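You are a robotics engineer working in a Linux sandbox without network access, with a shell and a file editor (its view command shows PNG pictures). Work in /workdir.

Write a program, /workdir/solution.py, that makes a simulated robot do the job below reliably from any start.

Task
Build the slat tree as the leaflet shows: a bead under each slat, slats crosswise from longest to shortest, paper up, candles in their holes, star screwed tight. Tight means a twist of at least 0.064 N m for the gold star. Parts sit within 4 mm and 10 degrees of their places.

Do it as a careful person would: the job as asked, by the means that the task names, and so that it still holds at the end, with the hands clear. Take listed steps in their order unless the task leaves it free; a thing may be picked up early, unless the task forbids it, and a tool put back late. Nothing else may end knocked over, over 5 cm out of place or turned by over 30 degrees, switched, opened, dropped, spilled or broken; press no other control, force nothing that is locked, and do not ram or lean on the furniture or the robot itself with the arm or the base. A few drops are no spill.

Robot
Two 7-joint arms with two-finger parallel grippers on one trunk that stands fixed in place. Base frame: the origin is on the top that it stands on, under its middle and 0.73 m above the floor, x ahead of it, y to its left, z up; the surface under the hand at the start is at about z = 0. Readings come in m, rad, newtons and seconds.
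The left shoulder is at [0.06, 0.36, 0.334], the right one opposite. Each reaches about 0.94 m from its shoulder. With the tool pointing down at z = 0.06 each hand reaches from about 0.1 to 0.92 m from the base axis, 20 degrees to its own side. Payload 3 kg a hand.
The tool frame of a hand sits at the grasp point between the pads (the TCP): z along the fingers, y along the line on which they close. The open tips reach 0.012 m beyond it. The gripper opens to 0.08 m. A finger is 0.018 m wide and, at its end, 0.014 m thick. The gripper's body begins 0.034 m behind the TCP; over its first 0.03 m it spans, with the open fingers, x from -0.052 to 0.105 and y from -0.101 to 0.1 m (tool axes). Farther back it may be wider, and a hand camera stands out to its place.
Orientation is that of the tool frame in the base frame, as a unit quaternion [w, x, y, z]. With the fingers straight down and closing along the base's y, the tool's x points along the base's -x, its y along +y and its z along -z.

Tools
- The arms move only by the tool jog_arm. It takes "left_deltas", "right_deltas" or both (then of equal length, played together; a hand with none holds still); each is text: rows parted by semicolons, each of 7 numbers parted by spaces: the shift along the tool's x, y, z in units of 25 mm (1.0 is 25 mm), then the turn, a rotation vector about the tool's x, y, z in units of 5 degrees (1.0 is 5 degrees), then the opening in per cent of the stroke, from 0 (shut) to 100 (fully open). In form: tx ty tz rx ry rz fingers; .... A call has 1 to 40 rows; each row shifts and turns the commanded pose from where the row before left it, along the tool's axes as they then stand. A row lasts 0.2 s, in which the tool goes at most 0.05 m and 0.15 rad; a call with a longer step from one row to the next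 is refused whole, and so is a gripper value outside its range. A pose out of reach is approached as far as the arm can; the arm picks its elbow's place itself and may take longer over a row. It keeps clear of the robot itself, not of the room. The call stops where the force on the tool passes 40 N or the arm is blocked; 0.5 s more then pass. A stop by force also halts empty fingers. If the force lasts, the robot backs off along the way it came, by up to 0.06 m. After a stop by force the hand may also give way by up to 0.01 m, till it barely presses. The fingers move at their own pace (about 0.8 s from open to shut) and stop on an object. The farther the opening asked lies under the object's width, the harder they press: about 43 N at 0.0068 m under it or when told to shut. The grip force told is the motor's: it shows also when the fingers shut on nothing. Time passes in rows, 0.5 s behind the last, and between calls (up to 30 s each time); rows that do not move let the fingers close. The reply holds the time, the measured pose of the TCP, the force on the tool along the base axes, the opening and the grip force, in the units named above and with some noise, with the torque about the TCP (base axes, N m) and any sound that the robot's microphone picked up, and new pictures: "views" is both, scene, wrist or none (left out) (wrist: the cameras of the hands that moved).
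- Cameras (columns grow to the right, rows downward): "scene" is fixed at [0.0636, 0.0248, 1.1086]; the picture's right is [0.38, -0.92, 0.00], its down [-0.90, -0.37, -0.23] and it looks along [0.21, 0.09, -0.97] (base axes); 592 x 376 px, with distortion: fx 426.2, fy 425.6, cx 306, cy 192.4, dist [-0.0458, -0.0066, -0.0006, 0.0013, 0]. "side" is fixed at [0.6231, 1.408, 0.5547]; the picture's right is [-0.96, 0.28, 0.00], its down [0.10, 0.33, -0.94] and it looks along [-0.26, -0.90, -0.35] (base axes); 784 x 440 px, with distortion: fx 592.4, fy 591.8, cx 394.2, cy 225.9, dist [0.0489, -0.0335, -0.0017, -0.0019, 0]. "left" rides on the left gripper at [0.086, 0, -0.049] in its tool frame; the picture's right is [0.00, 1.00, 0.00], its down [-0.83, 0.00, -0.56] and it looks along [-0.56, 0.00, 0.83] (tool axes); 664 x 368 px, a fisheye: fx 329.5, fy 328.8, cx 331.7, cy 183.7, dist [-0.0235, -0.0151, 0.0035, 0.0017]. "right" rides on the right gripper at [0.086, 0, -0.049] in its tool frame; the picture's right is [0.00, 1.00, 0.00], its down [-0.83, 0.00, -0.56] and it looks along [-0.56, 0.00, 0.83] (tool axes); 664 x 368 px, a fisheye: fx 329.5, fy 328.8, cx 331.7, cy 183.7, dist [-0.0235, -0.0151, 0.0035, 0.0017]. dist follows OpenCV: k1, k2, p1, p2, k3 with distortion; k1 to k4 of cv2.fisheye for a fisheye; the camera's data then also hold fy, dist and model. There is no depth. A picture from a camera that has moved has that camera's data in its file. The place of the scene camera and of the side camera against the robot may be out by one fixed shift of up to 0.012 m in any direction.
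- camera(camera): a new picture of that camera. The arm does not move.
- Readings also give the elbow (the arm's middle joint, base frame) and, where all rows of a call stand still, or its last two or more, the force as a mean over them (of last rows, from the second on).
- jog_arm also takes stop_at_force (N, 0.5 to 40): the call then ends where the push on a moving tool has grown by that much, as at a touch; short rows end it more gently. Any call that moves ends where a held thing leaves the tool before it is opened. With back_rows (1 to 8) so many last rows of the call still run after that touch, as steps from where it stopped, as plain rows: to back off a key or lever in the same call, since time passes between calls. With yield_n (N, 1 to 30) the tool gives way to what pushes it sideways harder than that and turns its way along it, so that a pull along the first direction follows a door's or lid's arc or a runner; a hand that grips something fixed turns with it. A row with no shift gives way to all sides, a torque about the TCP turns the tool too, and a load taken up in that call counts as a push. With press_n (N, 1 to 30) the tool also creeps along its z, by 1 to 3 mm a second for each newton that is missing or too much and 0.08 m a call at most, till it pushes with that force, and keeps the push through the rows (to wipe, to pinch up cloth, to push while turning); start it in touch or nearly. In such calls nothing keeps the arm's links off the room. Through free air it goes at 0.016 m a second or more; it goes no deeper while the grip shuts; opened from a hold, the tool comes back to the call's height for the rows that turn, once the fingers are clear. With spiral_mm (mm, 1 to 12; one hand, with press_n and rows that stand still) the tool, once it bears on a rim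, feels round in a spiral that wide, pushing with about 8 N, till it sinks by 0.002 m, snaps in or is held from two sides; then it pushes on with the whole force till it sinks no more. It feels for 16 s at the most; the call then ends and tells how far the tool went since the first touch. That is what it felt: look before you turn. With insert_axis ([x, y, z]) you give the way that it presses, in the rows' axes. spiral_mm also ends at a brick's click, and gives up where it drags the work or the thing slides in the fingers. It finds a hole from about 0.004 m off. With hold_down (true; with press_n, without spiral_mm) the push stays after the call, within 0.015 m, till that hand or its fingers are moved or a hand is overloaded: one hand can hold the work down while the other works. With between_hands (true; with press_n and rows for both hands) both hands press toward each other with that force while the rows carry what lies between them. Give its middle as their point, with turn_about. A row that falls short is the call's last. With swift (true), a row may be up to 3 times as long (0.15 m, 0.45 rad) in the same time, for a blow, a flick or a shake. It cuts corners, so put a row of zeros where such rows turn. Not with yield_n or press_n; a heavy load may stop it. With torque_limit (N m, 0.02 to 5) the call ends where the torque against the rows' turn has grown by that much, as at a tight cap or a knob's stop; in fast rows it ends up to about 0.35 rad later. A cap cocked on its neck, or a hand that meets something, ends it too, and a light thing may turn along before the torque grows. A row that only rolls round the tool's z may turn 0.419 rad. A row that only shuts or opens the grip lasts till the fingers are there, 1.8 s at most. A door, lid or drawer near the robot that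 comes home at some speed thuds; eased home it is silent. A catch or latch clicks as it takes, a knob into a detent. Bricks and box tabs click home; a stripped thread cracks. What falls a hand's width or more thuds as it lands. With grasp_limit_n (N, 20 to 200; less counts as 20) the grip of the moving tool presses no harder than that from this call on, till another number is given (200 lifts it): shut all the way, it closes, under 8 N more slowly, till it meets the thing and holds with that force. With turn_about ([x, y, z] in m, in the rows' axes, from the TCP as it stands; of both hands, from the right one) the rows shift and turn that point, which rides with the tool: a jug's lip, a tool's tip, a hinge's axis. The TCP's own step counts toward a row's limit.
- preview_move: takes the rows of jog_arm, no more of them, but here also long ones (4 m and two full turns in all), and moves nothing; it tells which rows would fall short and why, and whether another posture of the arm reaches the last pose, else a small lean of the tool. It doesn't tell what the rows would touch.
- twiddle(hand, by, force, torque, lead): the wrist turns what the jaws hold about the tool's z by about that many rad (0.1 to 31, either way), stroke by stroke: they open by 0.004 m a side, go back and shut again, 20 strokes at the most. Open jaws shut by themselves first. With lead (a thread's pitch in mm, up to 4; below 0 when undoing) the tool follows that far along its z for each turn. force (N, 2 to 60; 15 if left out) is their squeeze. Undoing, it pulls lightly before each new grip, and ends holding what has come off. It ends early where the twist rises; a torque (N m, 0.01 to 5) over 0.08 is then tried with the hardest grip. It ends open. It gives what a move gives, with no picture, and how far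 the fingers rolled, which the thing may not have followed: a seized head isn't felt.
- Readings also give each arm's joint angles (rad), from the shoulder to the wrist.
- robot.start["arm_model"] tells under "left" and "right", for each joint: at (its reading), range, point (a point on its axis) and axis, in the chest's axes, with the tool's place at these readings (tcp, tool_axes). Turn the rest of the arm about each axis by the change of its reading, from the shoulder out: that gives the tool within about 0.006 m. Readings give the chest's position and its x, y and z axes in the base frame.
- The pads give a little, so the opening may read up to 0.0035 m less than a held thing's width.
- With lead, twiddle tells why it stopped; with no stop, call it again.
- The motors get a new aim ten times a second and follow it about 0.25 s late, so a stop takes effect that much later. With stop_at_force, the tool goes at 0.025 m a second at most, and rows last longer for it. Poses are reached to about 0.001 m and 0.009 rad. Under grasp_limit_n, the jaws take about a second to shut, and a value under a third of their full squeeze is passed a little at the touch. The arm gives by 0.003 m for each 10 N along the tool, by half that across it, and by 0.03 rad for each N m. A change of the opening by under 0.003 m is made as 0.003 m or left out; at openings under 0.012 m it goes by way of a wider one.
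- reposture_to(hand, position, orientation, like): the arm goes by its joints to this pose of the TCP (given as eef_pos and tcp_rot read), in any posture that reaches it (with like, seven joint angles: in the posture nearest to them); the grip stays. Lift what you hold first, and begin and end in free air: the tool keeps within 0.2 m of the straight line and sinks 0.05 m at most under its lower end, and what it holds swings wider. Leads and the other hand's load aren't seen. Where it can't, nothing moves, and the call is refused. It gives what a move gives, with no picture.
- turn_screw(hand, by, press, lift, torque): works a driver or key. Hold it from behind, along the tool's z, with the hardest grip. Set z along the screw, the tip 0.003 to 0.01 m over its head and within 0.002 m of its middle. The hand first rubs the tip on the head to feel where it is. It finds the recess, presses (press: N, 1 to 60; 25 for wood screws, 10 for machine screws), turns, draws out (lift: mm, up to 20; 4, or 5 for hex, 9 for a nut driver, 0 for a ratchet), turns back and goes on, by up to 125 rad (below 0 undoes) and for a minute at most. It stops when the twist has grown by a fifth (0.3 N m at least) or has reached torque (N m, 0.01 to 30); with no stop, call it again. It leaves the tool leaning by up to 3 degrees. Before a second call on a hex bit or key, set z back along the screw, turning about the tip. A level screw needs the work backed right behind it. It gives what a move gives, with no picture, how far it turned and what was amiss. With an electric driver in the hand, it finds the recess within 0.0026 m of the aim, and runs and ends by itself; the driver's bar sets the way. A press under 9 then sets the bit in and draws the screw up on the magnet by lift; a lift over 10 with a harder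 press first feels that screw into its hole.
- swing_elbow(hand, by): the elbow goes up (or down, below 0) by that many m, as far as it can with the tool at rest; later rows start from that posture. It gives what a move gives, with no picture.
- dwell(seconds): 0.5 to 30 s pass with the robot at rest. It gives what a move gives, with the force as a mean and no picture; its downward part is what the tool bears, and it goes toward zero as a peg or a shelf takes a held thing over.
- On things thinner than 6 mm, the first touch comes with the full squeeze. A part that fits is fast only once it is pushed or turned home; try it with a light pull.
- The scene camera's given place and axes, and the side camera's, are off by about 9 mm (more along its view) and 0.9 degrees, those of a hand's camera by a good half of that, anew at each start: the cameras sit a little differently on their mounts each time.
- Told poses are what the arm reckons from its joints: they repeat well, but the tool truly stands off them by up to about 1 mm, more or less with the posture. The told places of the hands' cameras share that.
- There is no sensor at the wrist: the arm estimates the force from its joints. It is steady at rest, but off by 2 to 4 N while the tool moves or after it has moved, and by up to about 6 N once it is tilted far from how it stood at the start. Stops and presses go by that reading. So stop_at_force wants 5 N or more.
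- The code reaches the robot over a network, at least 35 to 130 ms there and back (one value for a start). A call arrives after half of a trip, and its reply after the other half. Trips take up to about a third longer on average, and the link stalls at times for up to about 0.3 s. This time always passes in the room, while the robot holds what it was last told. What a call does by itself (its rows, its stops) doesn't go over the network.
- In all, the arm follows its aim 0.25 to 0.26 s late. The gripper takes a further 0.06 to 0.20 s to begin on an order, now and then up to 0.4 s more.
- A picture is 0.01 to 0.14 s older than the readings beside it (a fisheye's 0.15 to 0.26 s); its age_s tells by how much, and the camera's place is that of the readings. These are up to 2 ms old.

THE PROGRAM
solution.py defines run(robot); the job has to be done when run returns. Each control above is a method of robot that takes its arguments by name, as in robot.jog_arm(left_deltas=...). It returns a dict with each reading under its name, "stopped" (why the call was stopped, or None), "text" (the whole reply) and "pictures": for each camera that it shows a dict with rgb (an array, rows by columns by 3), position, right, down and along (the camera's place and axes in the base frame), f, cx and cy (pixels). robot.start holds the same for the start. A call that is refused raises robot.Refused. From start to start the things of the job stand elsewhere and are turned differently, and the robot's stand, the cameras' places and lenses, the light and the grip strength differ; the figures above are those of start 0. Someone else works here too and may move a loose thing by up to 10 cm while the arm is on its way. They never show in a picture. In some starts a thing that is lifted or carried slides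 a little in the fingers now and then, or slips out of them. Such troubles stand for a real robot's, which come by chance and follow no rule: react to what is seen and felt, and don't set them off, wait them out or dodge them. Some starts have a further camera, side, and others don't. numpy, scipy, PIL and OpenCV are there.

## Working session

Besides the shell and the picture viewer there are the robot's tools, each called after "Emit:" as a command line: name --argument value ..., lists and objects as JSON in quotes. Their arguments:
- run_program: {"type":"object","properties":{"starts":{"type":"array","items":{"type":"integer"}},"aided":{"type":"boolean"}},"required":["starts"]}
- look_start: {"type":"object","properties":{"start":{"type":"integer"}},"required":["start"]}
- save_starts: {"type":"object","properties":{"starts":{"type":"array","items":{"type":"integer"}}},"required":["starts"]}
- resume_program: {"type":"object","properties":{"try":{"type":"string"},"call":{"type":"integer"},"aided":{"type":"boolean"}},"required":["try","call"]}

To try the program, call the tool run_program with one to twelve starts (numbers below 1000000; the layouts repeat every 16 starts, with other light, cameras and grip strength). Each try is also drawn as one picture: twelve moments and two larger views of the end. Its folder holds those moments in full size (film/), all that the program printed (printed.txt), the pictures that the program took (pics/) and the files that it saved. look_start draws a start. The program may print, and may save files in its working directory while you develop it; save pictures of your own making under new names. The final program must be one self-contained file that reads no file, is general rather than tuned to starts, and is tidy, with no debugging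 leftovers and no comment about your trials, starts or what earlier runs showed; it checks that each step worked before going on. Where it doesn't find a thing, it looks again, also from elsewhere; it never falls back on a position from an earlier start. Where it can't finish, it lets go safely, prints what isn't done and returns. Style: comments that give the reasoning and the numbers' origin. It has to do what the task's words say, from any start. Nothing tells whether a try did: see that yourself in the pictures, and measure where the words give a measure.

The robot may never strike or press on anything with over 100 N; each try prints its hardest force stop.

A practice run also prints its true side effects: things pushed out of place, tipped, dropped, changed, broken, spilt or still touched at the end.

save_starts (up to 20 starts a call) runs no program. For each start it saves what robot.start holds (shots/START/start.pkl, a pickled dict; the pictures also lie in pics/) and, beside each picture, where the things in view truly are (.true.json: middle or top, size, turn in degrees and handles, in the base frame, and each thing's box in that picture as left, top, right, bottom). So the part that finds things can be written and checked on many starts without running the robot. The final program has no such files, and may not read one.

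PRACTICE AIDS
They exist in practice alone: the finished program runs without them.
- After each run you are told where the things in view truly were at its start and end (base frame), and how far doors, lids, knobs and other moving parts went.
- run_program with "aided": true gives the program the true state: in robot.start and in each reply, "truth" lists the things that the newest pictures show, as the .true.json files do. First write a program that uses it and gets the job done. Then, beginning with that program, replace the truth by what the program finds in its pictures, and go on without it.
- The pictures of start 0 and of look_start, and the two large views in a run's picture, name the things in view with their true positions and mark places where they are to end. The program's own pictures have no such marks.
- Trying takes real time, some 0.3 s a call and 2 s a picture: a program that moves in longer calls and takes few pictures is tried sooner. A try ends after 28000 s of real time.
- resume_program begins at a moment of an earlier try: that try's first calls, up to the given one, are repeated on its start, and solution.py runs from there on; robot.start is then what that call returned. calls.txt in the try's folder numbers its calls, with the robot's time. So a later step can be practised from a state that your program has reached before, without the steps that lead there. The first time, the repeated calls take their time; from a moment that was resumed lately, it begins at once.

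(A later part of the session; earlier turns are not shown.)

```bash
cd /workdir && cat src/80_job.py
```

```text
# ---------------------------------------------------------------------------------------------
# The job
# ---------------------------------------------------------------------------------------------

STROKE = (-70, 110)  # the wrist's roll at both ends of a half turn; its range of 164 leaves a quarter turn before it
LIFT = 0.013  # gets the tree 5 mm off the board: some 5 mm only undo a push, and the arm gives 3 mm under its 9 N


class Job(Fetcher):
    def __init__(self, scene):
        super().__init__(scene)
        self.tight = False
        self.pressed = set()  # the holes whose candle was seen to be all the way in
        self.home = None  # how the foot was turned at first

    def open_holes(self):
        return [hole for hole in self.scene.holes() if hole not in self.pressed or hole not in self.scene.lit]

    def askew(self):
        """Degrees by which the tree has been turned anticlockwise since the start. Half a turn doesn't show."""
        return wrap(self.scene.tree_heading() - self.home, 180)

    def undone(self):
        scene, parts, empty = self.scene, 12 - len(self.scene.stack), len(self.open_holes())
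        return [text for text, left in ((f"{parts} beads and slats aren't on the rod", parts),
                                        (f"{empty} candles aren't in their holes", empty),
                                        ("the star isn't screwed tight", not (self.tight and scene.star_is_on())))
                if left]

    def step(self):
        """The next thing in the leaflet's order."""
        scene = self.scene
        if self.home is None:
            self.home = heading(scene.foot.pose)
        if len(scene.stack) < 12:
            self.make_room()
            self.thread()
        elif self.open_holes():
            self.add_candle()
        elif abs(self.askew()) > 20 and not scene.star_is_on():
            self.swivel(self.askew())
        else:
            self.add_star()

    def watch(self, hand, target):
        """A picture from the other hand, across this hand's line of sight, along which one camera judges poorly."""
        watcher, sight = hand.other, heading(hand.pose)
        around = moved(hand.pose, grown(SWEEP, 0.005))
        for yaw in sorted((sight + 90, sight - 90), key=lambda yaw: abs(wrap(yaw + 90 * watcher.side))):
            view = watcher.look_at(target, 0.26, yaw, -30, around)
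            if view:
                return [view]
        return []

    def sight(self, hand, watched=False):
        """Measures the held thing and the tree in the same pictures, so that the arms' own errors drop out."""
        scene, thing, views = self.scene, hand.load, [hand.look()]
        if not scene.find_held(hand, views):
            self.lay_aside(hand)
            raise Trouble(f"the {thing.name} has shifted in the fingers")
        scene.fit_tree(views)
        target = thing.place if thing in scene.candles else carry(scene.foot.pose, (0, 0, Foot.stud))
        for view in self.watch(hand, target) if watched else ():
            view.camera = Camera(view.camera.correction.copy(), view.camera.tint)
            scene.fit_tree([*views, view], [([thing], pinched(hand))], [(view.camera, leeway(2, 2, 0.2, 0.2))])
            hand.grip = inv(hand.pose) @ thing.pose
            hand.other.park()  # near by, it would make the robot shorten this hand's moves

    # ----- turning the tree on its loose foot -----

    def hover(self):
        """Brings the better hand over the rod, above the star's top, with the fingers wide enough to pass round it."""
        above = self.scene.foot.place + 0.195 * UP
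        ways = [(hand, hand.over(above, 0.1)) for hand in self.scene.hands if not hand.load]
        hand, over = min(ways, key=lambda way: way[1].cost if way[1] else np.inf)
        if over is None:
            raise Trouble("no hand gets over the tree")
        hand.other.park()
        hand.set_fingers(0.074)
        hand.go(over.posture)
        return hand

    def grip_top(self, hand, thing):
        """The star or the top slat, by the handle that needs the smaller turn of the wrist."""
        upright = pose(thing.place) @ turn("z", heading(thing.pose))
        grasp = min(thing.handles, key=lambda grasp: apart(upright @ grasp.tool, hand.pose)[1])
        tool = upright @ grasp.tool
        hand.move(pose(hand.pose[:3, 3], tool[:3, :3]), tool)
        if not hand.take(thing, grasp):
            raise Trouble(f"the fingers missed the {thing.name}")

    def swivel(self, by):
        """Clockwise, by the top slat on the square rod."""
        scene, hand = self.scene, self.hover()
        hand.spin(-by / 2 - hand.roll, scene.foot.place)
        scene.fit_tree([hand.look()])
        try:
            self.grip_top(hand, scene.slats[-1])
            hand.spin(by, scene.foot.place, rate=4)
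            scene.turn_tree(by)
        finally:
            hand.let_go(0.06)
        scene.place_tree([scene.foot.pose @ turn("z", play) for play in (0, 6, -6)], [hand.look()])

    def present(self, slat, socket):
        """Turns the tree if a column or the other arm makes the hole hard to get at. An easy candle costs about 5."""
        scene, candles = self.scene, self.scene.spare(self.scene.candles)
        hand = candles and scene.holder(candles[0])

        def effort(by):
            scene.turn_tree(by)
            errand = self.candle_errand(slat, socket)
            way = self.put(hand, hand.load, hand.grasp, errand) if hand else self.best_way(candles[0], errand)
            scene.turn_tree(-by)
            return (way.cost if way else 100) + (2 + abs(by) / 45 if by else 0)

        if candles and (not hand or hand.load.serves(hand.grasp.tool)) and effort(0) > 11:
            by = min((0, 30, -30, 60, -60, 90, -90), key=effort)
            if by:
                self.swivel(by)

    # ----- beads and slats -----

    def make_room(self):
        """Before a slat goes on: lays aside what the slats would bar the hands from, by the time its turn comes."""
        scene, level = self.scene, len(self.scene.stack)
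        if level % 2 == 0 or any(hand.load for hand in scene.hands):
            return
        for thing in scene.spare([*scene.beads, *scene.slats[level // 2 + 1:], scene.star]):
            if norm(thing.place - scene.foot.place) < 0.25:
                tree = scene.coming(thing)
                lifted = np.array([shift(z=z) @ thing.pose for z in np.arange(0, 0.08, 0.01)])
                covered = solid_gaps(lifted, thing.solid, tree).min() < 0
                if covered or not self.best_way(thing, solid=scene.obstacles([thing]) + tree):
                    self.lay_aside(self.pick_up(thing))

    def thread(self):
        """The rod's top meets the palm, so a part is let go some 3 cm down the rod, and slides the rest."""
        scene, level = self.scene, len(self.scene.stack)
        above = shift(z=max(BOARD + 0.18 - scene.seat(level)[2, 3], 0.003))
        hand = self.fetch(scene.next_parts(), Errand(above @ scene.seat(level), 0.05))
        part, aside = hand.load, hand.roomiest([shift(y=0.045), shift(y=-0.045)])  # a held slat would hide the rod
        for attempt in range(3):
            hand.move(hand.pose @ aside)
            self.sight(hand, watched=attempt + self.troubles > 0)
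            goal = above @ part.nearest(scene.seat(level)) @ inv(hand.grip)
            high = shift(z=0.05) @ goal
            hand.move(high)
            hand.move(goal, step=0.003, stop_at_force=6)
            if scene.on_rod(part, Foot.shoulder + 0.004):  # its underside is past the rod's end, even if it rubs
                break
            hand.move(high)
        else:
            trouble = hand.failed(hand.q, f"the {part.name} doesn't go onto the rod")
            if self.troubles:  # a fresh grip may do better
                self.lay_aside(hand)
            raise trouble
        hand.release()
        hand.move(high, high @ aside)
        part.pose = part.nearest(scene.seat(level))
        view = hand.look()
        scene.fit_tree([view])
        part.pose = part.nearest(scene.seat(level))
        if scene.confirm(part, [view], SEATED):
            scene.take_stock()
        if len(scene.stack) == level:
            part.pose = None
            raise Trouble(f"the {part.name} didn't slide down to its place")

    # ----- candles -----

    def candle_errand(self, slat, socket):
        return Errand(shift(z=-slat.give) @ slat.pose @ pose(socket), slat.give + 0.028, [slat])

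    def candle_has_slid(self, hand):
        """One camera judges the candle to 3 mm and 4 degrees. Its place in the rack told more, unless it has slid."""
        taken = hand.grip
        self.sight(hand)
        distance, degrees = apart(taken, hand.grip)
        if distance > 0.008 or degrees > 12:
            return True
        hand.grip = taken
        hand.follow()
        return False

    def upright(self, hand, foot):
        """The tool pose that stands the held candle on this point."""
        return pose(foot) @ turn("z", heading(hand.load.pose)) @ inv(hand.grip)

    def tipped(self, slat, socket, view):
        """The pose of the slat while a candle presses on its end."""
        level = slat.pose
        seeds = [level @ turn("y", np.sign(socket[0]) * tilt) for tilt in (2.5, 0, 5, 7.5)]
        seen = self.scene.choose(slat, seeds, [view], leeway(1, 0.5, (1, 2), 1, level), bar=-0.2)
        found, slat.pose = slat.pose, level
        if not seen:
            raise Trouble(f"the {slat.name} isn't to be seen under the candle")
        return found

    def feel_candle(self, hand, slat, socket):
        """Stands the candle beside its hole. Its foot is then where the line of sight meets the paper, to 0.4 mm."""
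        scene, candle = self.scene, hand.load
        mouth, across = carry(slat.pose, socket) + HOLE * UP, hand.pose[:3, 1]
        beside = self.upright(hand, mouth + 0.007 * across * np.sign(across @ (mouth - slat.place)))
        hand.move(shift(z=0.006) @ beside)
        for depth in (0.004, 0.008):
            hand.move(shift(z=-depth) @ beside, step=0.004)
            view = hand.look()
            top = self.tipped(slat, socket, view) @ shift(z=0.006)
            if angle(top[:3, 2], UP) > 1:
                eye, foot = carry(inv(top), [view.pose[:3, 3], candle.place])
                candle.pose = pose(carry(top, foot + (eye - foot) * foot[2] / (foot[2] - eye[2])), candle.pose[:3, :3])
                others = [thing for thing in scene.known() if thing is not slat]
                fit([([candle], leeway(2, 0.05, 3, 0.1, top))], [view], others, reach=8)
                hand.grip = pose(carry(inv(hand.pose), candle.place), hand.grip[:3, :3])
                slat.pose = shift(*top[:2, 3], slat.place[2]) @ turn("z", heading(top))
                break
        hand.move(shift(z=0.006) @ beside, step=0.006)

    def press_candle(self, hand, slat, socket, seated):
        """Pushes past the tool pose `seated` and comes back. Tells how high the candle stands, by the slat's tilt.

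        At 7 mm or more it has missed the hole. If it is only part way in, twisting helps it down;
        under 1.2 mm the tilt is too slight to tell.
        """
        for more, yaws in ((0, ()), (0.002, (5, -5) * 3), (0.003, (5, -5) * 3)):
            deep = shift(z=-slat.give - more) @ seated
            pivot = pose(carry(deep @ hand.grip, (0, 0, 0)))
            twists = [pivot @ turn("z", yaw) @ inv(pivot) @ deep for yaw in yaws]
            if hand.move(deep, deep, *twists, deep, seated, step=0.002, stop_at_force=12):
                hand.move(seated)
            high = hand.load.place[2] - carry(self.tipped(slat, socket, hand.look()), socket)[2]
            if not 0.0012 < high < 0.007:
                break
        return high

    def insert_candle(self, slat, socket):
        """A hole takes the candle from 1.4 mm off. A miss may swing it in the fingers, which only a side view shows."""
        errand = self.candle_errand(slat, socket)
        hand = self.fetch(self.scene.candles, errand)
        for attempt in range(4):
            if attempt or self.candle_has_slid(hand):
                self.sight(hand, watched=True)
                hand = self.fetch(self.scene.candles, errand)
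            self.feel_candle(hand, slat, socket)
            seated = self.upright(hand, carry(slat.pose, socket))
            hand.move(shift(z=HOLE + 0.005) @ seated)
            high = self.press_candle(hand, slat, socket, seated)
            if high < 0.004:
                return hand, high
            hand.move(shift(z=0.028) @ seated, step=0.005)
        raise hand.failed(hand.q, "the candle doesn't go into its hole")

    def add_candle(self):
        scene = self.scene
        slat, socket = hole = self.open_holes()[0]
        self.pressed.discard(hole)
        if hole in scene.lit:
            hand, _ = self.seize(scene.lit[hole], self.candle_errand(slat, socket))
            seated = shift(z=carry(slat.pose, socket)[2] - hand.load.place[2]) @ hand.pose
            high = self.press_candle(hand, slat, socket, seated)
        else:
            self.present(slat, socket)
            hand, high = self.insert_candle(slat, socket)
        candle = scene.lit[hole] = hand.load
        hand.let_go(0.03)
        views = [hand.look()]
        scene.fit_tree(views)
        candle.pose = shift(z=high) @ candle.pose
        seen = scene.confirm(candle, views, leeway(0.3, 3, 1, 1))
        if candle.place[2] < carry(slat.pose, socket)[2] + 0.0028:
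            self.pressed.add(hole)
        if not seen or hole not in self.pressed:
            raise Trouble("the candle doesn't sit in its hole")

    # ----- the star -----

    def star_height(self):
        return (inv(self.scene.foot.pose) @ self.scene.star.pose)[2, 3]

    def tree_hangs(self, hand):
        """A light pull on the star: if the thread has caught, the tree comes up with it."""
        scene, parts = self.scene, self.scene.tree()
        scene.fit_tree([hand.look()])
        before, low = scene.foot.place[2], hand.pose
        hand.move(shift(z=LIFT) @ low, stop_at_force=25)
        lifted = hand.pose[2, 3] - low[2, 3]
        for part in parts:
            part.pose = shift(z=lifted / 2) @ part.pose
        fit([(parts, leeway(0.3, 5, 0.1, 0.3))], [hand.look()], scene.known(), reach=10)
        hangs = scene.foot.place[2] - before > lifted / 2
        scene.arrange()
        hand.move(shift(z=-0.002 if hangs else 0.012) @ low, step=0.004)
        return hangs

    def set_star_on(self):
        """The bore takes the stud from 1 mm off. If the pictures' aim keeps missing, it is tried all round that."""
        scene, star = self.scene, self.scene.star
        hand = self.fetch([star], Errand(scene.foot.pose @ shift(z=Foot.stud + 0.002), 0.03))
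        for attempt in range(8):
            off = carry(turn("z", 120 * attempt + 60 * (attempt > 4)), (0.001 * (attempt > 1), 0, 0))

            def aim(height):
                hub = carry(scene.foot.pose, (0, 0, Foot.stud + height)) + off
                return pose(hub) @ turn("z", heading(star.pose)) @ inv(hand.grip)

            hand.spin(STROKE[0] - hand.roll, star.place)
            hand.move(aim(0.012))
            self.sight(hand, watched=True)
            hand.move(aim(0.008), aim(0.003), step=0.005)
            hand.move(aim(-0.005), step=0.001, stop_at_force=5)
            try:
                between_pads = carry(hand.pose, hand.grip[:3, 3] * [1, 0, 1])  # surer than the pictures
                hand.spin(STROKE[1] - hand.roll, between_pads, rate=6, press_n=5)
                if self.tree_hangs(hand):
                    return hand
            except Trouble:
                hand.let_go(0.05)  # the star may have caught, and would take the tree along
                raise
        hand.move(aim(0.03))
        raise hand.failed(hand.q, "the star's thread doesn't catch")

    def find_star(self, views):
        """The star and the tree under it, in the same pictures."""
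        scene, star = self.scene, self.scene.star
        star.pose = pose(carry(scene.foot.pose, (0, 0, self.star_height()))) @ turn("z", heading(star.pose))
        scene.fit_tree(views, [([star], leeway(0.3, 2, 0.5, 5))])
        if match([star], views, scene.known()).share < star.sure - 0.1:
            raise Trouble("the star isn't on the stud")

    def tighten(self, hand, by):
        """A short turn; tells whether the tree came along, as it does once the star is on its seat, a hard stop.

        Pressed with 10 N, the loose foot slips on the board at 0.25 to 0.5 N m: four times what "tight" asks
        for or more, and no harm to the thread. The wrist's own torque reading wanders by 0.1 N m.
        """
        scene, before = self.scene, self.askew()
        hand.spin(by, scene.star.place, rate=4, press_n=10)
        scene.place_tree([scene.foot.pose @ turn("z", -along) for along in np.arange(0, by + 1, 7.5)], [hand.look()])
        return wrap(before - self.askew(), 180) > 8

    def turn_home(self, hand):
        """One stroke in short turns; tells whether the star is tight.

        The tree is then turned back just off the board, and 15 degrees too far: so the last turn tightens, too.
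        """
        scene = self.scene
        while hand.roll < STROKE[1] - 10:
            if self.tighten(hand, 30):
                low, back = hand.pose, max(self.askew(), -50) - 15
                hand.move(shift(z=LIFT) @ low, stop_at_force=25)
                hand.spin(back, scene.star.place, rate=4)
                scene.turn_tree(back)
                hand.move(shift(z=low[2, 3] - 0.002 - hand.pose[2, 3]) @ hand.pose, step=0.004)
                scene.place_tree([scene.foot.pose], [hand.look()])
                if self.tighten(hand, 15):
                    return True
        return False

    def add_star(self):
        """Half turns, since the plate is the same after one. The pitch is 1 mm; the last 2 mm go slowly."""
        scene, star = self.scene, self.scene.star
        self.tight = False
        hand = self.hover() if scene.star_is_on() else self.set_star_on()
        try:
            for _ in range(24):
                hand.let_go(0.005, spare=0.064)  # wide enough to pass round the star's points
                views = [hand.look()]
                hand.spin(STROKE[0] - hand.roll, scene.foot.place)
                self.find_star([*views, hand.look()])
                if self.tight:
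                    return
                self.grip_top(hand, star)
                if self.star_height() > Foot.shoulder + 0.002:
                    hand.spin(STROKE[1] - hand.roll, star.place, press_n=6)
                else:
                    self.tight = self.turn_home(hand)
            raise Trouble("the star doesn't come to its seat")
        finally:
            hand.let_go(0.05)


def run(robot):
    scene = Scene(robot)
    job, unsure = Job(scene), True
    while (unsure or job.undone()) and job.troubles < 8:
        try:
            if unsure:
                scene.survey()
                unsure = False
            else:
                job.step()
                job.troubles, unsure = 0, not job.undone()  # the finished tree gets a last look from all sides
        except (Trouble, robot.Refused) as trouble:
            print(f"Looking again: {trouble}")
            job.troubles, unsure = job.troubles + 1, True
    for hand in scene.hands:
        with contextlib.suppress(Trouble, robot.Refused):
            if hand.load:
                job.lay_aside(hand)
            hand.park()
    print("Not done: " + "; ".join(job.undone()) if job.undone() else "The tree is built.")
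```

```bash
cd /workdir && cat src/30_vision.py; cat tmp/f2.py; cat tmp/f1.py
```

```text
# ---------------------------------------------------------------------------------------------
# Pictures, and fitting the things' outlines to the edges in them
# ---------------------------------------------------------------------------------------------

# The materials' R, G and B as multiples of the work board's, measured in the hand cameras' pictures.
COLOURS = {"green": (0.43, 0.84, 0.68), "red": (1.03, 0.4, 0.47), "gold": (1.06, 0.98, 0.52),
           "wood": (1.2, 1.06, 0.88), "white": (1.59, 1.67, 1.88), "wax": (1.59, 1.67, 1.88)}
# From a camera's told pose to its true one, and the colour in which it shows the board.
Camera = collections.namedtuple("Camera", "correction tint")


class View:
    """One picture of a hand camera. `mount` is its told pose; `blockers` is what of the robot may hide things."""

    def __init__(self, picture, camera, blockers):
        axes = np.array([picture["right"], picture["down"], picture["along"]]).T
        self.mount = pose(picture["position"], Rotation.from_matrix(axes).as_matrix())
        self.camera, self.blockers = camera, blockers
        self.focal, self.centre = np.array([picture["f"], picture["fy"]]), np.array([picture["cx"], picture["cy"]])
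        self.lens = np.r_[picture["dist"][::-1], 1]
        self.size = np.array(picture["rgb"].shape[1::-1])
        self.image = cv2.GaussianBlur(np.float32(picture["rgb"] / np.median(picture["rgb"][::4, ::4, 1])), (0, 0), 0.6)

    @property
    def pose(self):
        return self.mount @ self.camera.correction

    def read(self, pixels):
        """The colours at these pixels, with the board at about (1, 1, 1)."""
        flat = np.float32(pixels).reshape(-1, pixels.shape[-2], 2)
        colours = cv2.remap(self.image, flat, None, cv2.INTER_LINEAR, borderMode=cv2.BORDER_REPLICATE)
        return colours.reshape(*pixels.shape[:-1], 3) / self.camera.tint

    def project(self, points):
        T = self.pose
        local = (points - T[:3, 3]) @ T[:3, :3]
        out = norm(local[..., :2], axis=-1, keepdims=True) + 1e-12
        theta = np.minimum(np.arctan2(out, local[..., 2:]), 1.4)
        return self.centre + self.focal * local[..., :2] / out * theta * np.polyval(self.lens, theta ** 2)

    def shows(self, pixels):
        """Inside the picture and inside the fisheye's circle, which ends at about one focal length."""
        inside = ((pixels > 2) & (pixels < self.size - 3)).all(-1)
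        return inside & (norm((pixels - self.centre) / self.focal, axis=-1) < 0.97)


def contrasts(outline):
    """Two sets of weights on R, G and B whose sums fall where the outline's material ends; a third tells its hue.

    On white that is plain brightness; wax in the shade is no brighter than wood, but bluer. Else the first sum is 0
    on the material in any shade and below 0 on the board, so that a dark side face makes no edge against the top.
    The depth of the colour tells it from the black fingers, and under a sheen. A hole may be dark or show bare wood.
    """
    colour, nothing = unit(COLOURS[outline.colour]), np.zeros(3)
    shaded, depth = unit(colour * colour.sum() - 1), unit(colour - 0.95 * colour.mean())
    plain = {"wax": (-0.4, -1, 2), "white": colour / 1.5, "wood": shaded}
    if outline.colour in plain:
        return np.array([plain[outline.colour], nothing, nothing])
    white = unit(COLOURS["white"])
    hue = colour - (colour @ white) * white
    return np.array([(depth, colour / 2), (shaded, depth)][outline.kind != "hole"] + (hue / (hue @ hue),))


Marks = collections.namedtuple("Marks", "points pixels normals slopes weights kinds total")


def marks(thing, view, others):
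    """Points on the thing's outlines that should show as edges, with their normals (away from the material)."""
    eye = view.pose[:3, 3]
    parts, cones = [], []
    for outline in thing.outlines:
        loop = carry(thing.pose, outline.points)
        if outline.kind == "solid":
            local = (loop - eye) @ pointing(eye, unit(loop - eye).mean(0))[:3, :3]
            flat = np.float32(local[:, :2] / np.abs(local[:, 2:]))
            loop = loop[cv2.convexHull(flat[:, None], returnPoints=False)[:, 0]]
        sides = np.roll(loop, -1, axis=0) - loop
        facing = outline.kind == "solid" or unit(np.cross(sides[0], sides[1])) @ unit(eye - loop.mean(0)) > 0.2
        outward = unit(np.cross(loop - eye, sides))
        outward *= -np.sign(outward @ (loop.mean(0) - eye))[:, None]
        # One mark for every 3 px, but fewer on long sides, so that a slat's short ends count too.
        rays, distances = unit(loop - eye), norm(loop - eye, axis=1)
        arcs = 2 * np.arcsin(norm(rays - np.roll(rays, -1, axis=0), axis=1) / 2) + 1e-9
        counts = np.cumsum(np.r_[0, np.minimum(arcs * view.focal[0] / 3, np.maximum(arcs * view.focal[0] / 12, 20))])
        index, shares = np.divmod(np.interp(np.arange(0.5, counts[-1] * facing), counts, np.arange(len(counts))), 1)
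        index = index.astype(int)
        before = distances[index] * np.sin(shares * arcs[index])
        after = np.roll(distances, -1)[index] * np.sin((1 - shares) * arcs[index])
        shares = before / (before + after)  # even steps in the picture, by the law of sines
        hole = outline.kind == "hole"
        parts.append((loop[index] + shares[:, None] * sides[index], sides[index], outward[index] * (-1 if hole else 1),
                      np.tile(contrasts(outline), (len(index), 1, 1)),
                      np.full(len(index), "hole" if hole else outline.colour)))
        if not hole:
            cones.append((outward, norm(loop.mean(0) - eye), outline.colour))
    points, sides, outward, weights, kinds = (np.concatenate(column) for column in zip(*parts))

    # An edge doesn't show where something hides it, or where its own colour lies beside it.
    beside = points + outward * norm(points - eye, axis=1, keepdims=True) * 2 / view.focal[0] - eye
    keep = np.ones(len(points), bool)
    for planes, distance, colour in cones:
        covered = ((beside @ planes.T).max(axis=1) < 0) & (kinds != "hole")
        keep &= ~(covered & ((kinds == colour) | (norm(points - eye, axis=1) > distance)))
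    total = keep.sum()
    pixels = view.project(points)
    keep &= view.shows(pixels)
    others = [other for other in others if other is not thing]
    alike = [box for other in others if other.colour == thing.colour != "white" for box in other.body()]
    keep[keep] = ~hidden(eye, eye + 3 * beside[keep], alike)
    nearer = points + 0.003 * unit(eye - points)
    keep[keep] = ~hidden(eye, nearer[keep], view.blockers + [box for other in others for box in other.body()])

    points, pixels = points[keep], pixels[keep]
    slopes = (view.project(points[:, None] + 1e-5 * np.eye(3)) - pixels[:, None]) / 1e-5
    normals = unit(np.einsum("nij,ni->nj", slopes, sides[keep])[:, ::-1] * [1, -1])
    slopes = np.einsum("nij,nj->ni", slopes, normals)
    signs = np.sign((slopes * outward[keep]).sum(axis=1, keepdims=True))
    return Marks(points, pixels, normals * signs, slopes * signs, weights[keep], kinds[keep], total)


def edges(found, view, reach):
    """For each mark, how many px along its normal the material ends (nan if not within `reach`)."""
    if not len(found.points):
        return np.zeros(0)
    blur = max(0.8, reach / 5)
    steps = np.arange(-int(2 * reach + 6 * blur + 4), int(2 * reach + 6 * blur + 4) + 1) / 2
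    normals = found.normals[:, None]
    lines = found.pixels[:, None] + steps[:, None] * normals
    colours = np.mean([view.read(lines + along * normals[..., ::-1] * [1, -1]) for along in (-1, 0, 1)], axis=0)
    profiles = found.weights @ colours.transpose(0, 2, 1)
    profiles[:, 2] /= norm(colours, axis=-1) + 0.1  # the hue: 1 on the material, 0 on white
    inner, outer = (np.roll(profiles, side * int(2 * blur + 3), axis=-1) for side in (1, -1))
    # The slopes, scaled to the height of a step that the lens has blurred by about 1 px. Noise is about 0.02.
    drops = -ndimage.gaussian_filter1d(profiles[:, :2], 2 * blur, order=1, mode="nearest") * 5 * np.hypot(blur, 1.1)
    peaks = (drops > np.roll(drops, 1, axis=-1)) & (drops >= np.roll(drops, -1, axis=-1)) & (drops > 0.07)
    peaks[:, 0] &= inner[:, 0] > 0.55 * outer[:, 0]
    peaks[:, 1] &= (outer[:, 2] < 0.7 * inner[:, 2]) | (found.kinds == "hole")[:, None]
    peaks &= (((inner[:, 2] > 0.15) | (inner[:, 2] == 0)) & (np.abs(steps) <= reach) & view.shows(lines))[:, None]
    merits = peaks * np.sqrt(np.abs(drops)) * np.exp(-0.7 * (steps / reach) ** 2)
    which, best = np.divmod(merits.reshape(len(lines), -1).argmax(axis=1), len(steps))
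    a, b, c = (drops[np.arange(len(best)), which, np.clip(best + i, 0, len(steps) - 1)] for i in (-1, 0, 1))
    return np.where(peaks.any(axis=(1, 2)), steps[best] + 0.25 * (a - c) / (a - 2 * b + c - 1e-9), np.nan)


def leeway(sideways, height, tilt, yaw, T=np.eye(4)):
    """How far a pose may be off along and about T's x, y and z: standard deviations in mm and degrees."""
    shifts, turns = np.r_[np.broadcast_to(sideways, 2), height] / 1000, np.radians(np.r_[np.broadcast_to(tilt, 2), yaw])
    return block_diag(T[:3, :3] * shifts, T[:3, :3] * turns)


STANDING = leeway(20, 0.1, 0.1, 30)
UPRIGHT = leeway(3, 2, 2, 10)
LEANING = leeway(20, 6, 25, 30)
Match = collections.namedtuple("Match", "share seen whole")


def fit(groups, views, others=(), reach=10, mounts=()):
    """Moves groups (things, leeway) onto their edges, by robust Gauss-Newton over a narrowing search.

    A thing may be in several groups, and cameras are fitted too if `mounts` lists them as (camera, leeway).
    Edges may also lie about a third of a pixel in or out in each view, since blur lets the brighter side grow.
    """
    things = list({thing: None for group, _ in groups for thing in group})
    sigmas = block_diag(*(spread for _, spread in (*groups, *mounts)), 0.3 * np.eye(2 * len(views)))
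    state, first_bias = np.zeros(len(sigmas)), 6 * (len(groups) + len(mounts))
    for span in (reach, reach, max(reach / 2, 3), max(reach / 4, 3), 2.5, 2):
        rows, misses = [], []
        for thing, (v, view) in itertools.product(things, enumerate(views)):
            found = marks(thing, view, others)
            offsets = edges(found, view, span)
            good = np.isfinite(offsets)
            points, slopes, T = found.points[good], found.slopes[good], view.pose
            row = np.zeros((len(points), len(sigmas)))
            for g, (group, _) in enumerate(groups):
                if thing in group:
                    row[:, 6 * g:6 * g + 6] = np.c_[slopes, np.cross(points - group[0].place, slopes)]
            for c, (camera, _) in enumerate(mounts, len(groups)):
                if camera is view.camera:
                    moments = np.cross(points - T[:3, 3], slopes)
                    row[:, 6 * c:6 * c + 6] = -np.c_[slopes @ T[:3, :3], moments @ T[:3, :3]]
            bias = first_bias + 2 * v + (found.weights[good, 0].sum(axis=1) > 1)
            row[np.arange(len(points)), bias] = 1
            rows.append(row)
            misses.append(offsets[good] - state[bias])
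        J, miss, step = np.concatenate(rows) @ sigmas, np.concatenate(misses), np.zeros(len(sigmas))
        for scale in (span, span / 2, span / 3, span / 3):
            weighted = J.T / (1 + ((miss - J @ step) / scale) ** 2) ** 2 / max(1, span / 5) ** 2
            step = np.linalg.solve(weighted @ J + np.eye(len(step)), weighted @ miss - np.linalg.solve(sigmas, state))
        step = sigmas @ step
        state += step
        for g, (group, _) in enumerate(groups):
            pivot = pose(group[0].place)
            for thing in group:
                thing.pose = pivot @ twist(step[6 * g:6 * g + 6]) @ inv(pivot) @ thing.pose
        for c, (camera, _) in enumerate(mounts, len(groups)):
            camera.correction[:] = camera.correction @ twist(step[6 * c:6 * c + 6])


def match(things, views, others=()):
    """The share of the marks that have their edge within 1.2 px + 0.5 mm, and how many whole outlines' worth show.

    A thing's small features, a hole or a flame, tell it from tape and other look-alikes. So they count about
    as much as the rest, and `whole` tells whether they are in view.
    """
    hits, count, seen, whole = 0, 0, 0, True
    for thing in things:
        found = [marks(thing, view, others) for view in views]
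        good = np.concatenate([np.abs(edges(some, view, 4)) < 1.2 + 0.0005 * norm(some.slopes, axis=1)
                               for some, view in zip(found, views)])
        labels = np.concatenate([some.kinds for some in found])
        _, kinds, counts = np.unique(labels, return_inverse=True, return_counts=True)
        hits += len(good) * np.average(good, weights=1 / (counts[kinds] + 10)) if len(good) else 0
        count += len(good)
        seen += sum(len(some.points) / max(some.total, 1) for some in found) / len(things)
        whole &= (counts > 5).sum() == len({(outline.kind == "hole", outline.colour) for outline in thing.outlines})
    return Match(hits / (count + 2), seen, whole)


def sweep(thing, view, shifts):
    """The thing's pose after whichever of the shifts puts the most contrast across its outlines."""
    found = marks(thing, view, ())
    pixels = view.project(found.points + shifts[:, None])
    inside, outside = ((view.read(pixels + side * found.normals) * found.weights[:, 0]).sum(-1) for side in (-5, 5))
    return pose(shifts[np.argmax((np.clip(inside - outside, -0.5, 0.5) * view.shows(pixels)).sum(axis=1))]) @ thing.pose


class Plan:
    """A top view of the work area, made of several pictures, in which things are searched by their footprints."""
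    cell = 0.0025

    def __init__(self, views, leaflet, colour, height, known):
        self.corner = np.r_[-0.05, leaflet.place[1] - 0.7]
        x, y = np.meshgrid(*(self.corner[i] + self.cell * np.arange(count) for i, count in enumerate((310, 540))))
        points = np.dstack([x, y, np.full_like(x, height)])

        def hue(rgb):  # brightness counts little, since shade changes it
            logs = np.log(np.asarray(rgb) + 0.1)
            return logs - 0.8 * logs.mean(axis=-1, keepdims=True) - 0.2 * np.log(1.1)

        wanted, total, count = hue(COLOURS[colour]), 0, 0
        for view in views:
            pixels, eye, coarse = view.project(points), view.pose[:3, 3], points[2::5, 2::5]
            behind = hidden(eye, coarse.reshape(-1, 3), view.blockers + known).reshape(coarse.shape[:2])
            weight = view.shows(pixels) * ~behind.repeat(5, 0).repeat(5, 1) / ((points - eye) ** 2).sum(axis=-1)
            hues = hue(view.read(pixels))
            hues /= np.maximum(hues @ wanted / (wanted @ wanted), 1)[..., None]  # a deeper colour is as good
            total += weight * np.maximum(1 - norm(hues - wanted, axis=-1) / norm(wanted), 0)
            count += weight
        self.likeness = np.float32(total / (count + 0.1))

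    def search(self, thing, rest, count):
        """The best few places for the thing, lying as in `rest`: its colour inside the footprint and none around."""
        best, yaws = np.zeros_like(self.likeness), np.zeros_like(self.likeness)
        shapes = [carry(rest, outline.points) for outline in thing.outlines if outline.colour == thing.colour]
        half = int(norm(np.concatenate(shapes)[:, :2], axis=1).max() / self.cell) + 5
        for yaw in thing.yaws:
            inside = np.zeros((2 * half + 1, 2 * half + 1), np.float32)
            for shape in shapes:
                corners = (carry(turn("z", yaw), shape)[:, :2] / self.cell + half) * 16
                cv2.fillConvexPoly(inside, cv2.convexHull(np.int32(corners)), 1, shift=4)
            around = cv2.dilate(inside, np.ones((7, 7))) - inside
            kernel = inside / inside.sum() - around / around.sum()
            score = cv2.filter2D(self.likeness, -1, kernel, borderType=cv2.BORDER_CONSTANT)
            yaws[score > best] = yaw
            best = np.maximum(best, score)
        for _ in range(count):
            row, column = np.unravel_index(np.argmax(best), best.shape)
            if best[row, column] > 0.06:
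                yield shift(*self.corner + self.cell * np.array([column, row])) @ turn("z", yaws[row, column]) @ rest
            cv2.circle(best, (int(column), int(row)), 8, 0, -1)
exec(open('/workdir/tmp/f1.py').read().split("if __name__")[0])
import multiprocessing as mp
_con=contrasts
def contrasts(o):
    if o.colour.startswith('paper'):
        c=unit(COLOURS['wax']); g=np.array(COLOURS['green']); return np.array([float(o.colour[5:])*unit(c*(c@g)-g),np.zeros(3),np.zeros(3)])
    return _con(o)
VAR={'old':(None,leeway,2,3,8),'g2':('paper2',0,2,3,8),'g3':('paper3',0,2,3,8),'g2r6':('paper2',0,2,3,6),'g2t1':('paper2',0,2,1,8),'g2lat':('paper2',0,(2,.6),1,8)}
def one(f):
    run,n,lit,pr=f; sc,v=rec(run,n,'before'); h=v.hand; c=h.load; job=Job(sc)
    slat,socket=min(sc.holes(),key=lambda x:norm(carry(x[0].pose,x[1])-c.place))
    top=job.tipped(slat,socket,v)@shift(z=.006)
    if angle(top[:3,2],UP)<=1: return None
    R=turn('z',heading(h.pose))[:3,:3]; mid=(top@shift(z=-.006))[:3,3]
    tc=tru(v,c)[1]; ts=tru(v,slat)[1]; true=(np.array(tc['centre'])-ts['centre'])@R
    out={'prior':(carry(c.pose,(0,0,.0245))-mid)@R-true}
    eye,foot=carry(inv(top),[v.pose[:3,3],c.place]); P=pose(carry(top,foot+(eye-foot)*foot[2]/(foot[2]-eye[2])),c.pose[:3,:3])
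    out['ray']=(P[:3,3]-mid)@R-true
    others=[t for t in sc.known() if t is not slat and t is not c]
    for k,(col,_,lat,tilt,reach) in VAR.items():
        s=c.at(P.copy())
        if col: s.outlines=[Candle.outlines[0]._replace(colour=col)]
        T=top@turn('z',heading(h.pose)-heading(top))
        fit([([s],leeway(lat,.05,tilt,.1,T))],[v],others,reach=reach); out[k]=(s.place-mid)@R-true
    return f,tc['tilt'],h.name,{k:x[:2]*1000 for k,x in out.items()}
if __name__=='__main__':
    with mp.Pool(2) as p: O=[o for o in p.map(one,feels(),chunksize=4) if o]
    pickle.dump(O,open('/workdir/tmp/f2.pkl','wb'))
    G=[o for o in O if o[1]<=1]; print(len(O),len(G))
    for k in O[0][3]:
        E=np.array([o[3][k] for o in G]); print('%-6s'%k,'mean',E.mean(0),'sd',E.std(0),'range',E.min(0),E.max(0),[ '%.1f'%o[3][k][0] for o in O if o[0][3]>4 or o[0][:2]==('045_start326',503)])
# feel views: list + cache
exec(open('/workdir/tmp/v.py').read())
import re
def feels(pat='04[145]'):
    out=[]
    for f in sorted(glob.glob('/workdir/runs/%s_start*/log.txt'%pat)):
        run=f.split('/')[-2]; cam=None; pend=None; lit=0
        for l in open(f):
            if l.startswith('STEP'): lit=int(l.split()[2])
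            m=re.match(r'   #(\d+) camera',l)
            if m: cam=int(m.group(1))
            if 'felt foot' in l: pend=[run,cam,lit]
            m=re.search(r'pressed (\S+)',l)
            if m and pend: out.append((*pend,float(m.group(1)))); pend=None
    return out
if __name__=='__main__':
    F=feels(); print(len(F), sum(f[3]>4 for f in F))
    sc,v=rec('045_start333',430); print([t for t in v.truth if 'candle' in t['name'] or 'extra' in t['name']])
```

```bash
cd /workdir && cat src/50_motion.py
```

```text
# ---------------------------------------------------------------------------------------------
# Moving a hand clear of everything known
# ---------------------------------------------------------------------------------------------

class Trouble(Exception):
    """A step didn't work. The job looks at things anew and tries it again."""


# The scene camera's pole stands between the arms, with a bracket that reaches forward.
POLE = (drum(0.05, (0, 0.06)) + block((-0.03, 0.03), (-0.03, 0.03), (0, 1.1))
        + block((0, 0.065), (-0.035, 0.035), (0.05, 0.2)))
CAMERA = shift(0.086, 0, -0.049) @ turn("y", -34)  # in the tool frame; it looks along its z
SPARE = 0.013  # the fingers open this much wider than what they take or let go
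Reach = collections.namedtuple("Reach", "cost index tool high posture")


class Hand:
    def __init__(self, name, scene):
        self.name, self.scene = name, scene
        self.arm = Arm(name, scene.robot.start)
        self.opening = 0.08
        self.load, self.grip, self.width = None, None, 0.0  # the thing held, its pose in the tool frame, its width
        self.camera = Camera(np.eye(4), np.array([1.08, 1, 0.84]))
        self.side = np.sign(self.arm.shoulder[1])
        self.bias, self.sightings = np.zeros(3), 0.1 * np.eye(6, 7)  # the TCP reading's error, and the equations for it
        self.failures = np.zeros((0, 7))  # postures from which a step went wrong
        self.bumps = np.zeros((0, 3))  # where the TCP was heading when the arm met something unknown
        # Where it waits while the other hand works: high up, and on the open side also swung out.
        rest = shift(-0.24, 0.74, 0.42) @ downward(128) if name == "left" else shift(0.4, -0.33, 0.54) @ downward()
        self.rest = self.arm.postures(rest[None])[0][0, 0]

    @property
    def other(self):
        return next(hand for hand in self.scene.hands if hand is not self)

    @property
    def q(self):
        return np.array(self.scene.readings[f"{self.name}_joint angles"])

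    @property
    def gap(self):
        return self.scene.readings[f"{self.name}_finger_gap"]

    @property
    def pose(self):
        rotation = Rotation.from_quat(np.roll(self.scene.readings[f"{self.name}_tcp_rot"], -1))
        return pose(self.scene.readings[f"{self.name}_eef_pos"] + self.bias, rotation.as_matrix())

    @property
    def roll(self):
        """Degrees that the wrist stands from the middle of its range, counted the way that tightens a screw."""
        sense = np.sign(self.arm.axes[6] @ self.arm.tool[:3, 2])
        return sense * np.degrees(self.q[6] - (self.arm.low[6] + self.arm.high[6]) / 2)

    @property
    def grasp(self):
        return Grasp(0, inv(self.grip), self.width)

    def front(self):
        """The fingers as they stand, with what they hold."""
        return fingers(self.gap) + (moved(self.grip, self.load.solid) if self.load else [])

    def shape(self):
        return moved(self.pose, PALM + self.front())

    def reconcile(self, picture):
        """The TCP reads a steady millimetre off from where the camera's told place puts it.

        Least squares part that error, which is fixed in the room, from the mount's, which turns with the tool.
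        """
        off = picture["position"] - carry(self.pose, CAMERA[:3, 3]) + self.bias
        self.sightings = np.r_[self.sightings, np.c_[np.eye(3), self.pose[:3, :3], off]]
        self.bias = np.linalg.lstsq(self.sightings[:, :6], self.sightings[:, 6], rcond=None)[0][:3]

    def view(self, picture):
        blockers = POLE + moved(self.pose, fingers(self.gap)) + moved(self.other.pose, PALM + fingers(self.other.gap))
        for hand in self.scene.hands:
            links = zip(hand.arm.balls(hand.q[None])[0], hand.arm.radii, hand.arm.link)
            blockers += hand.arm.stand + [(pose(centre), np.full(3, 0.9 * radius)) for centre, radius, link in links
                                          if hand is not self or link < 4]
        return View(picture, self.camera, blockers)

    def look(self):
        """A picture may be 0.26 s old, so the hand rests first."""
        self.scene.call("dwell", seconds=0.5)
        picture = self.scene.robot.camera(camera=self.name)["pictures"][self.name]
        self.reconcile(picture)
        return self.view(picture)

    def look_at(self, target, distance, yaw, lean, avoid=()):
        """A picture of the target from about that side, or None if the arm can't get there."""
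        changes = list(itertools.product((0, 20, -20, 40, -40), (0, 10, -10)))
        cameras = [downward(yaw + a, lean + b) @ CAMERA for a, b in changes]
        tools = np.array([pose(target - distance * T[:3, 2], T[:3, :3]) @ inv(CAMERA) for T in cameras])
        solid = self.scene.obstacles() + self.other.shape() + list(avoid)
        costs = [abs(a) / 20 + abs(b) / 10 for a, b in changes]
        reach = next(self.reaches(tools, costs, self.front(), np.zeros(3), solid, self.other.q), None)
        if not reach or not self.travel(reach.posture):
            return None
        view = self.look()
        view.blockers += moved(self.pose, self.front())
        return view

    # ----- clearances -----

    def hand_gaps(self, tools, front, solid):
        """The palm keeps 3 mm more than the fingers, as small turns move its ends farther.

        The robot itself stops the hand some 15 mm from a column.
        """
        return np.min([solid_gaps(tools, PALM, solid + self.scene.ground()) - 0.003, solid_gaps(tools, front, solid),
                       solid_gaps(tools, PALM + front, self.scene.stands(), far=0.055) - 0.013], axis=0)

    def arm_gaps(self, q, front, solid, partner):
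        """Room of the links, and of the hand from both arms. Links keep 10 mm more, for the elbow's play.

        The robot itself stops some 25 mm from the other arm's shoulder and upper arm.
        """
        arm, other = self.arm, self.other.arm
        balls, tools, outer = arm.balls(q), arm.tools(q), arm.link >= 4
        solid = solid + self.scene.ground() + other.stand + moved(other.tools(partner[None])[0], PALM)
        gaps = [ball_gaps(balls[:, arm.link > 0], arm.radii[arm.link > 0], solid) - 0.01,
                ball_gaps(balls[:, outer], arm.radii[outer], arm.stand) - 0.01]
        others = np.broadcast_to(other.balls(partner[None]), balls.shape)
        for own, centres, radii in ((outer, balls[:, arm.link < 2], arm.radii[arm.link < 2]),
                                    (arm.link > 0, others, other.radii + 0.03 * (other.link < 2))):
            between = norm(balls[:, own, None] - centres[:, None], axis=-1) - arm.radii[own, None] - radii
            local = np.einsum("nbi,nij->nbj", centres - tools[:, None, :3, 3], tools[:, :3, :3])
            gaps += [between.min(axis=(1, 2)) - 0.01, ball_gaps(local, radii, PALM + front) - 0.01]
        return np.min(gaps, axis=0)

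    def reaches(self, tools, costs, front, rise, solid, partner=None):
        """Ways to stand at one of `tools` and move straight by `rise` from there, roughly best first."""
        partner = self.other.rest if partner is None else partner
        costs, shares, swings = np.array(costs), (0, 0.15, 0.35, 0.65, 1), (0.0, 0.7, -0.7, 1.4, -1.4)
        lines = np.repeat(tools[None], len(shares), axis=0)
        lines[..., :3, 3] += np.reshape(shares, (-1, 1, 1)) * rise
        left = np.nonzero(solid_gaps(tools, front, self.scene.ground(), far=0.002) > 0.0005)[0]
        left, found = left[np.argsort(costs[left], kind="stable")], []
        for first in range(0, len(left), 48):
            batch = left[first:first + 48]
            while found and found[0].cost < costs[batch[0]] + 6:  # an easy way costs about 3 more than its tool pose
                yield found.pop(0)
            room = np.ones(len(batch))
            for line in lines:
                room = np.minimum(room, self.hand_gaps(line[batch], front, solid))
                batch, room = batch[room > 0.001], room[room > 0.001]
            if not len(batch):
                continue
            q, good = self.arm.postures(tools[batch], swings)
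            solved = np.nonzero(good)[0]
            q, index, room = q[good], batch[solved], room[solved]
            if not len(q):
                continue
            cost = costs[index] + 0.012 / (room + 0.002) + self.arm.strain(q)[0]
            room = self.arm_gaps(q, front, solid, partner)
            for line in lines[2::2]:
                q, good = self.arm.solve(q, line[index], rounds=8)
                room = np.minimum(room, np.where(good, self.arm_gaps(q, front, solid, partner), -1))
            cost += 0.03 / (np.abs(room) + 0.01) + self.arm.strain(q)[0] + 0.15 * np.abs(q - self.q).max(axis=1)
            failures = (np.abs(q[:, None] - self.failures).max(axis=-1) < 0.3).sum(axis=1)
            found += [Reach(cost[i] + 4 * failures[i], index[i], tools[index[i]], lines[-1, index[i]], q[i])
                      for i in np.nonzero((room > 0) & (failures < 3))[0]]
            found.sort(key=lambda reach: reach.cost)
        yield from found

    def over(self, point, rise=0.0):
        """The best way to stand straight over a point with room for the wrist to roll, or None."""
        tools = np.array([pose(point) @ downward(yaw) for yaw in range(0, 360, 90)])
        return next(self.reaches(tools, np.zeros(4), SWEEP, rise * UP, self.scene.obstacles(self.scene.tree())), None)

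    def roomiest(self, steps):
        """Of some short steps in the tool's axes, the one that leaves the arm the most room."""
        q, good = self.arm.solve(np.array([self.q] * len(steps)), self.pose @ steps)
        return steps[np.argmax(good + self.path_gaps(q) - 0.01 * self.arm.strain(q)[0])]

    def failed(self, posture, text):
        """The trouble to raise. Other postures are then preferred, so that the next try goes differently."""
        self.failures = np.r_[self.failures, [posture]]
        return Trouble(text)

    # ----- long moves, by the joints -----

    def path_gaps(self, q):
        front, solid, tools = self.front(), self.scene.obstacles(), self.arm.tools(q)
        solid = solid + self.other.shape()
        return np.min([self.hand_gaps(tools, front, solid), self.arm_gaps(q, front, solid, self.other.q),
                       solid_gaps(tools, front, self.scene.ground()),
                       norm(tools[:, None, :3, 3] - self.bumps, axis=-1).min(axis=1, initial=1) - 0.08], axis=0)

    def route(self, goal, margin, detours, banned):
        """The quickest chain of joint-space lines that keeps the margin, by raised postures and random detours."""
        ends = np.array([self.q, goal])
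        tools = self.arm.tools(ends)
        seeds, vias, random = [], [], np.random.default_rng(detours)
        for q, tool in zip(ends, tools):
            outward = unit((tool[:3, 3] - self.arm.shoulder) * [1, 1, 0])
            for height, out in itertools.product((0.0, 0.2, 0.31, 0.38), (0, 0.1, -0.1)):
                seeds.append(q)
                vias.append(pose(out * outward + UP * max(height - tool[2, 3], 0.02)) @ tool)
        for share in random.uniform(-0.5, 1.5, detours).clip(0, 1):
            seeds.append(ends[0] + share * (ends[1] - ends[0]))
            away = random.normal(size=3) * random.choice((0.03, 0.08, 0.15))
            vias.append(shift(*away[:2], abs(away[2])) @ self.arm.tools(seeds[-1][None])[0])
        eases = 0.15 * (np.arange(len(vias)) % 2)[:, None]
        vias, good = self.arm.solve(np.array(seeds), np.array(vias), rounds=15, ease=eases)
        between = np.linspace(*ends, 7)
        # High up, near and far, on bearings between the ends', with their rolls or one between.
        middle = np.array([(q[0] + q[2], raised, 0, bent, 0, wrist, roll)
                           for q in between for roll in (q[6], *ends[:, 6])
                           for raised, bent, wrist in ((-0.24, 2.11, 1.27), (-0.69, 2.53, 1.3))])
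        nodes = np.concatenate([ends, vias[good], np.clip(middle, self.arm.low + 0.1, self.arm.high - 0.1)])
        room = self.path_gaps(nodes)

        def needed(points):  # less near the two ends, which may well lie close to things
            away = norm(points[:, None] - tools[:, :3, 3], axis=-1)
            return np.minimum(margin, (room[:2] - 0.004 + 3 * margin * away).min(axis=1))

        def free(a, b):
            q = np.linspace(a, b, 4 + int(np.abs(b - a).max() / 0.04))
            points = self.arm.tools(q)[:, :3, 3]
            straight = np.linspace(points[0], points[-1], len(q))
            return (norm(points - straight, axis=1).max() < 0.16 and points[:, 2].min() > straight[:, 2].min() - 0.03
                    and (self.path_gaps(q) >= needed(points)).all())

        nodes = nodes[room >= needed(self.arm.tools(nodes)[:, :3, 3])]
        times = 0.8 + 1.4 * np.abs(nodes[:, None] - nodes).max(axis=-1)  # seconds that reposture_to takes
        for refused in banned:
            alike = np.abs(nodes - refused).max(axis=1) < 0.05
            times[0, alike] = times[alike, 0] = np.inf
        checked = set()
        while True:
            before = csgraph.dijkstra(times, indices=1, return_predecessors=True, directed=False)[1]
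            if before[0] < 0:
                return None
            chain = [0]
            while chain[-1] != 1:
                chain.append(before[chain[-1]])
            for a, b in zip(chain, chain[1:]):
                if (a, b) not in checked and not free(nodes[a], nodes[b]):
                    times[a, b] = times[b, a] = np.inf
                    break
                checked.add((a, b))
            else:
                return nodes[chain[1:]]

    def reposture(self, q):
        tool = self.arm.tools(q[None])[0]
        stopped = self.scene.call("reposture_to", hand=self.name, position=tool[:3, 3].tolist(), like=q.tolist(),
                                  orientation=np.roll(Rotation.from_matrix(tool[:3, :3]).as_quat(), 1).tolist())
        self.follow()
        if stopped:
            at = self.pose[:3, 3]
            self.bumps = np.r_[self.bumps, [at + 0.03 * unit(tool[:3, 3] - at)]]
            raise Trouble(f"the {self.name} arm was stopped on its way: {stopped}")

    def edge_toward(self, q):
        """Goes up to 0.2 rad of the way to a posture by rows, which need less room than reposture_to asks for."""
        share = min(0.2 / np.abs(q - self.q).max(), 1)
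        line = self.arm.tools(np.linspace(self.q, self.q + share * (q - self.q), 4))
        self.move(*(self.pose @ inv(line[0]) @ line[1:]), stop_at_force=15)

    def travel(self, goal):
        """Goes to a posture, and tells whether there was a free way. What the robot refuses is tried another way."""
        banned = []
        for attempt in range(12):
            if np.abs(goal - self.q).max() < 0.003:
                return True
            efforts = ((0.035, 0), (0.02, 0), (0.015, 40), (0.008, 100), (0.006, 400))  # margins and detours
            routes = (self.route(goal, *effort, banned) for effort in efforts)
            chain = next((chain for chain in routes if chain is not None), None)
            if chain is None:
                break
            try:
                for q in chain:
                    self.reposture(q)
                return True
            except self.scene.robot.Refused:
                banned.append(q)
                if attempt % 4 == 3:
                    self.edge_toward(q)
                    banned = []
        self.failures = np.r_[self.failures, [goal]]
        return False

    def go(self, goal):
        if not self.travel(goal):
            raise Trouble(f"no free way for the {self.name} arm")

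    def park(self):
        """If the other hand bars the way, that one goes first."""
        if np.abs(self.q - self.rest).max() > 0.15 and not self.travel(self.rest):
            self.other.go(self.other.rest)
            self.go(self.rest)

    # ----- short moves, in straight lines -----

    def rows(self, goals, step, degrees):
        rows, at = [], self.pose
        for goal in goals:
            start, count = at, int(max(np.divide(apart(at, goal), (step, degrees)))) + 1
            for share in np.arange(1, count + 1) / count:
                local = inv(at) @ blend(start, goal, share)
                rows.append([*local[:3, 3] / 0.025, *np.degrees(rotvec(local)) / 5])
                at = at @ local
        percent = 100 * self.opening / 0.08
        return "; ".join(" ".join(f"{value:.5f}" for value in [*row, percent]) for row in rows or [[0] * 6])

    def move(self, *goals, step=0.015, degrees=8, **options):
        """Straight through the goals, so far in each row. With options that end it at a touch, tells if they did."""
        deltas = {f"{self.name}_deltas": self.rows(goals, step, degrees)}
        stopped = self.scene.call("jog_arm", views="none", **deltas, **options)
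        self.follow()
        if goals and not options and (stopped or apart(self.pose, goals[-1])[0] > 0.005):
            raise self.failed(self.q, f"the {self.name} hand fell short: {stopped or 'out of reach'}")
        return stopped

    def spin(self, by, axis, rate=8, **options):
        """Rolls by so many degrees, `rate` in a row, about the upright line through the point `axis`."""
        pivot, tool = pose(axis), self.pose
        turns = np.linspace(0, by, int(abs(by) / rate) + 2)[1:]
        if "press_n" in options:  # a push takes about a second to build up
            turns = np.r_[np.zeros(4), turns]
        return self.move(*(pivot @ turn("z", -a) @ inv(pivot) @ tool for a in turns), degrees=rate + 0.1, **options)

    def set_fingers(self, opening):
        if opening != self.opening:
            self.opening = opening
            self.move()

    def follow(self):
        """What the hand holds goes with it, unless it has left the fingers."""
        if self.load:
            self.load.pose = self.pose @ self.grip
            if self.gap < 0.004 or "left the tool" in (self.scene.readings["stopped"] or ""):
                lost, self.load.pose, self.load = self.load, None, None
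                raise Trouble(f"the {lost.name} slipped out of the fingers")

    def take(self, thing, grasp):
        """Shuts the fingers, and tells by their gap whether they have it; the pads give by up to 3.5 mm."""
        self.set_fingers(0.0)
        if not grasp.width - 0.004 < self.gap < grasp.width + 0.002:
            self.set_fingers(grasp.width + SPARE)
            return False
        off = inv(self.pose) @ thing.pose @ grasp.tool
        centred = twist(np.r_[off[:3, 3], rotvec(off)] * [1, 0, 1, 0, 1, 0])  # the pads square it between them
        self.load, self.grip, self.width = thing, centred @ inv(grasp.tool), grasp.width
        return True

    def lift(self, high):
        """Toward `high`, as far as what the hand holds stays clear of the arm's column."""
        line = np.array([blend(self.pose, high, share) for share in np.linspace(0.2, 1, 9)])
        clear = np.minimum.accumulate(solid_gaps(line, self.front(), self.arm.stand) > 0.008)
        self.move(line[max(clear.sum() - 1, 0)])

    def release(self, spare=SPARE):
        self.load = None
        self.set_fingers(self.width + spare)

    def let_go(self, rise, spare=SPARE):
        if self.load:
            self.release(spare)
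        self.move(shift(z=rise) @ self.pose, stop_at_force=20)  # if it falls short, the next long move finds a way out
```

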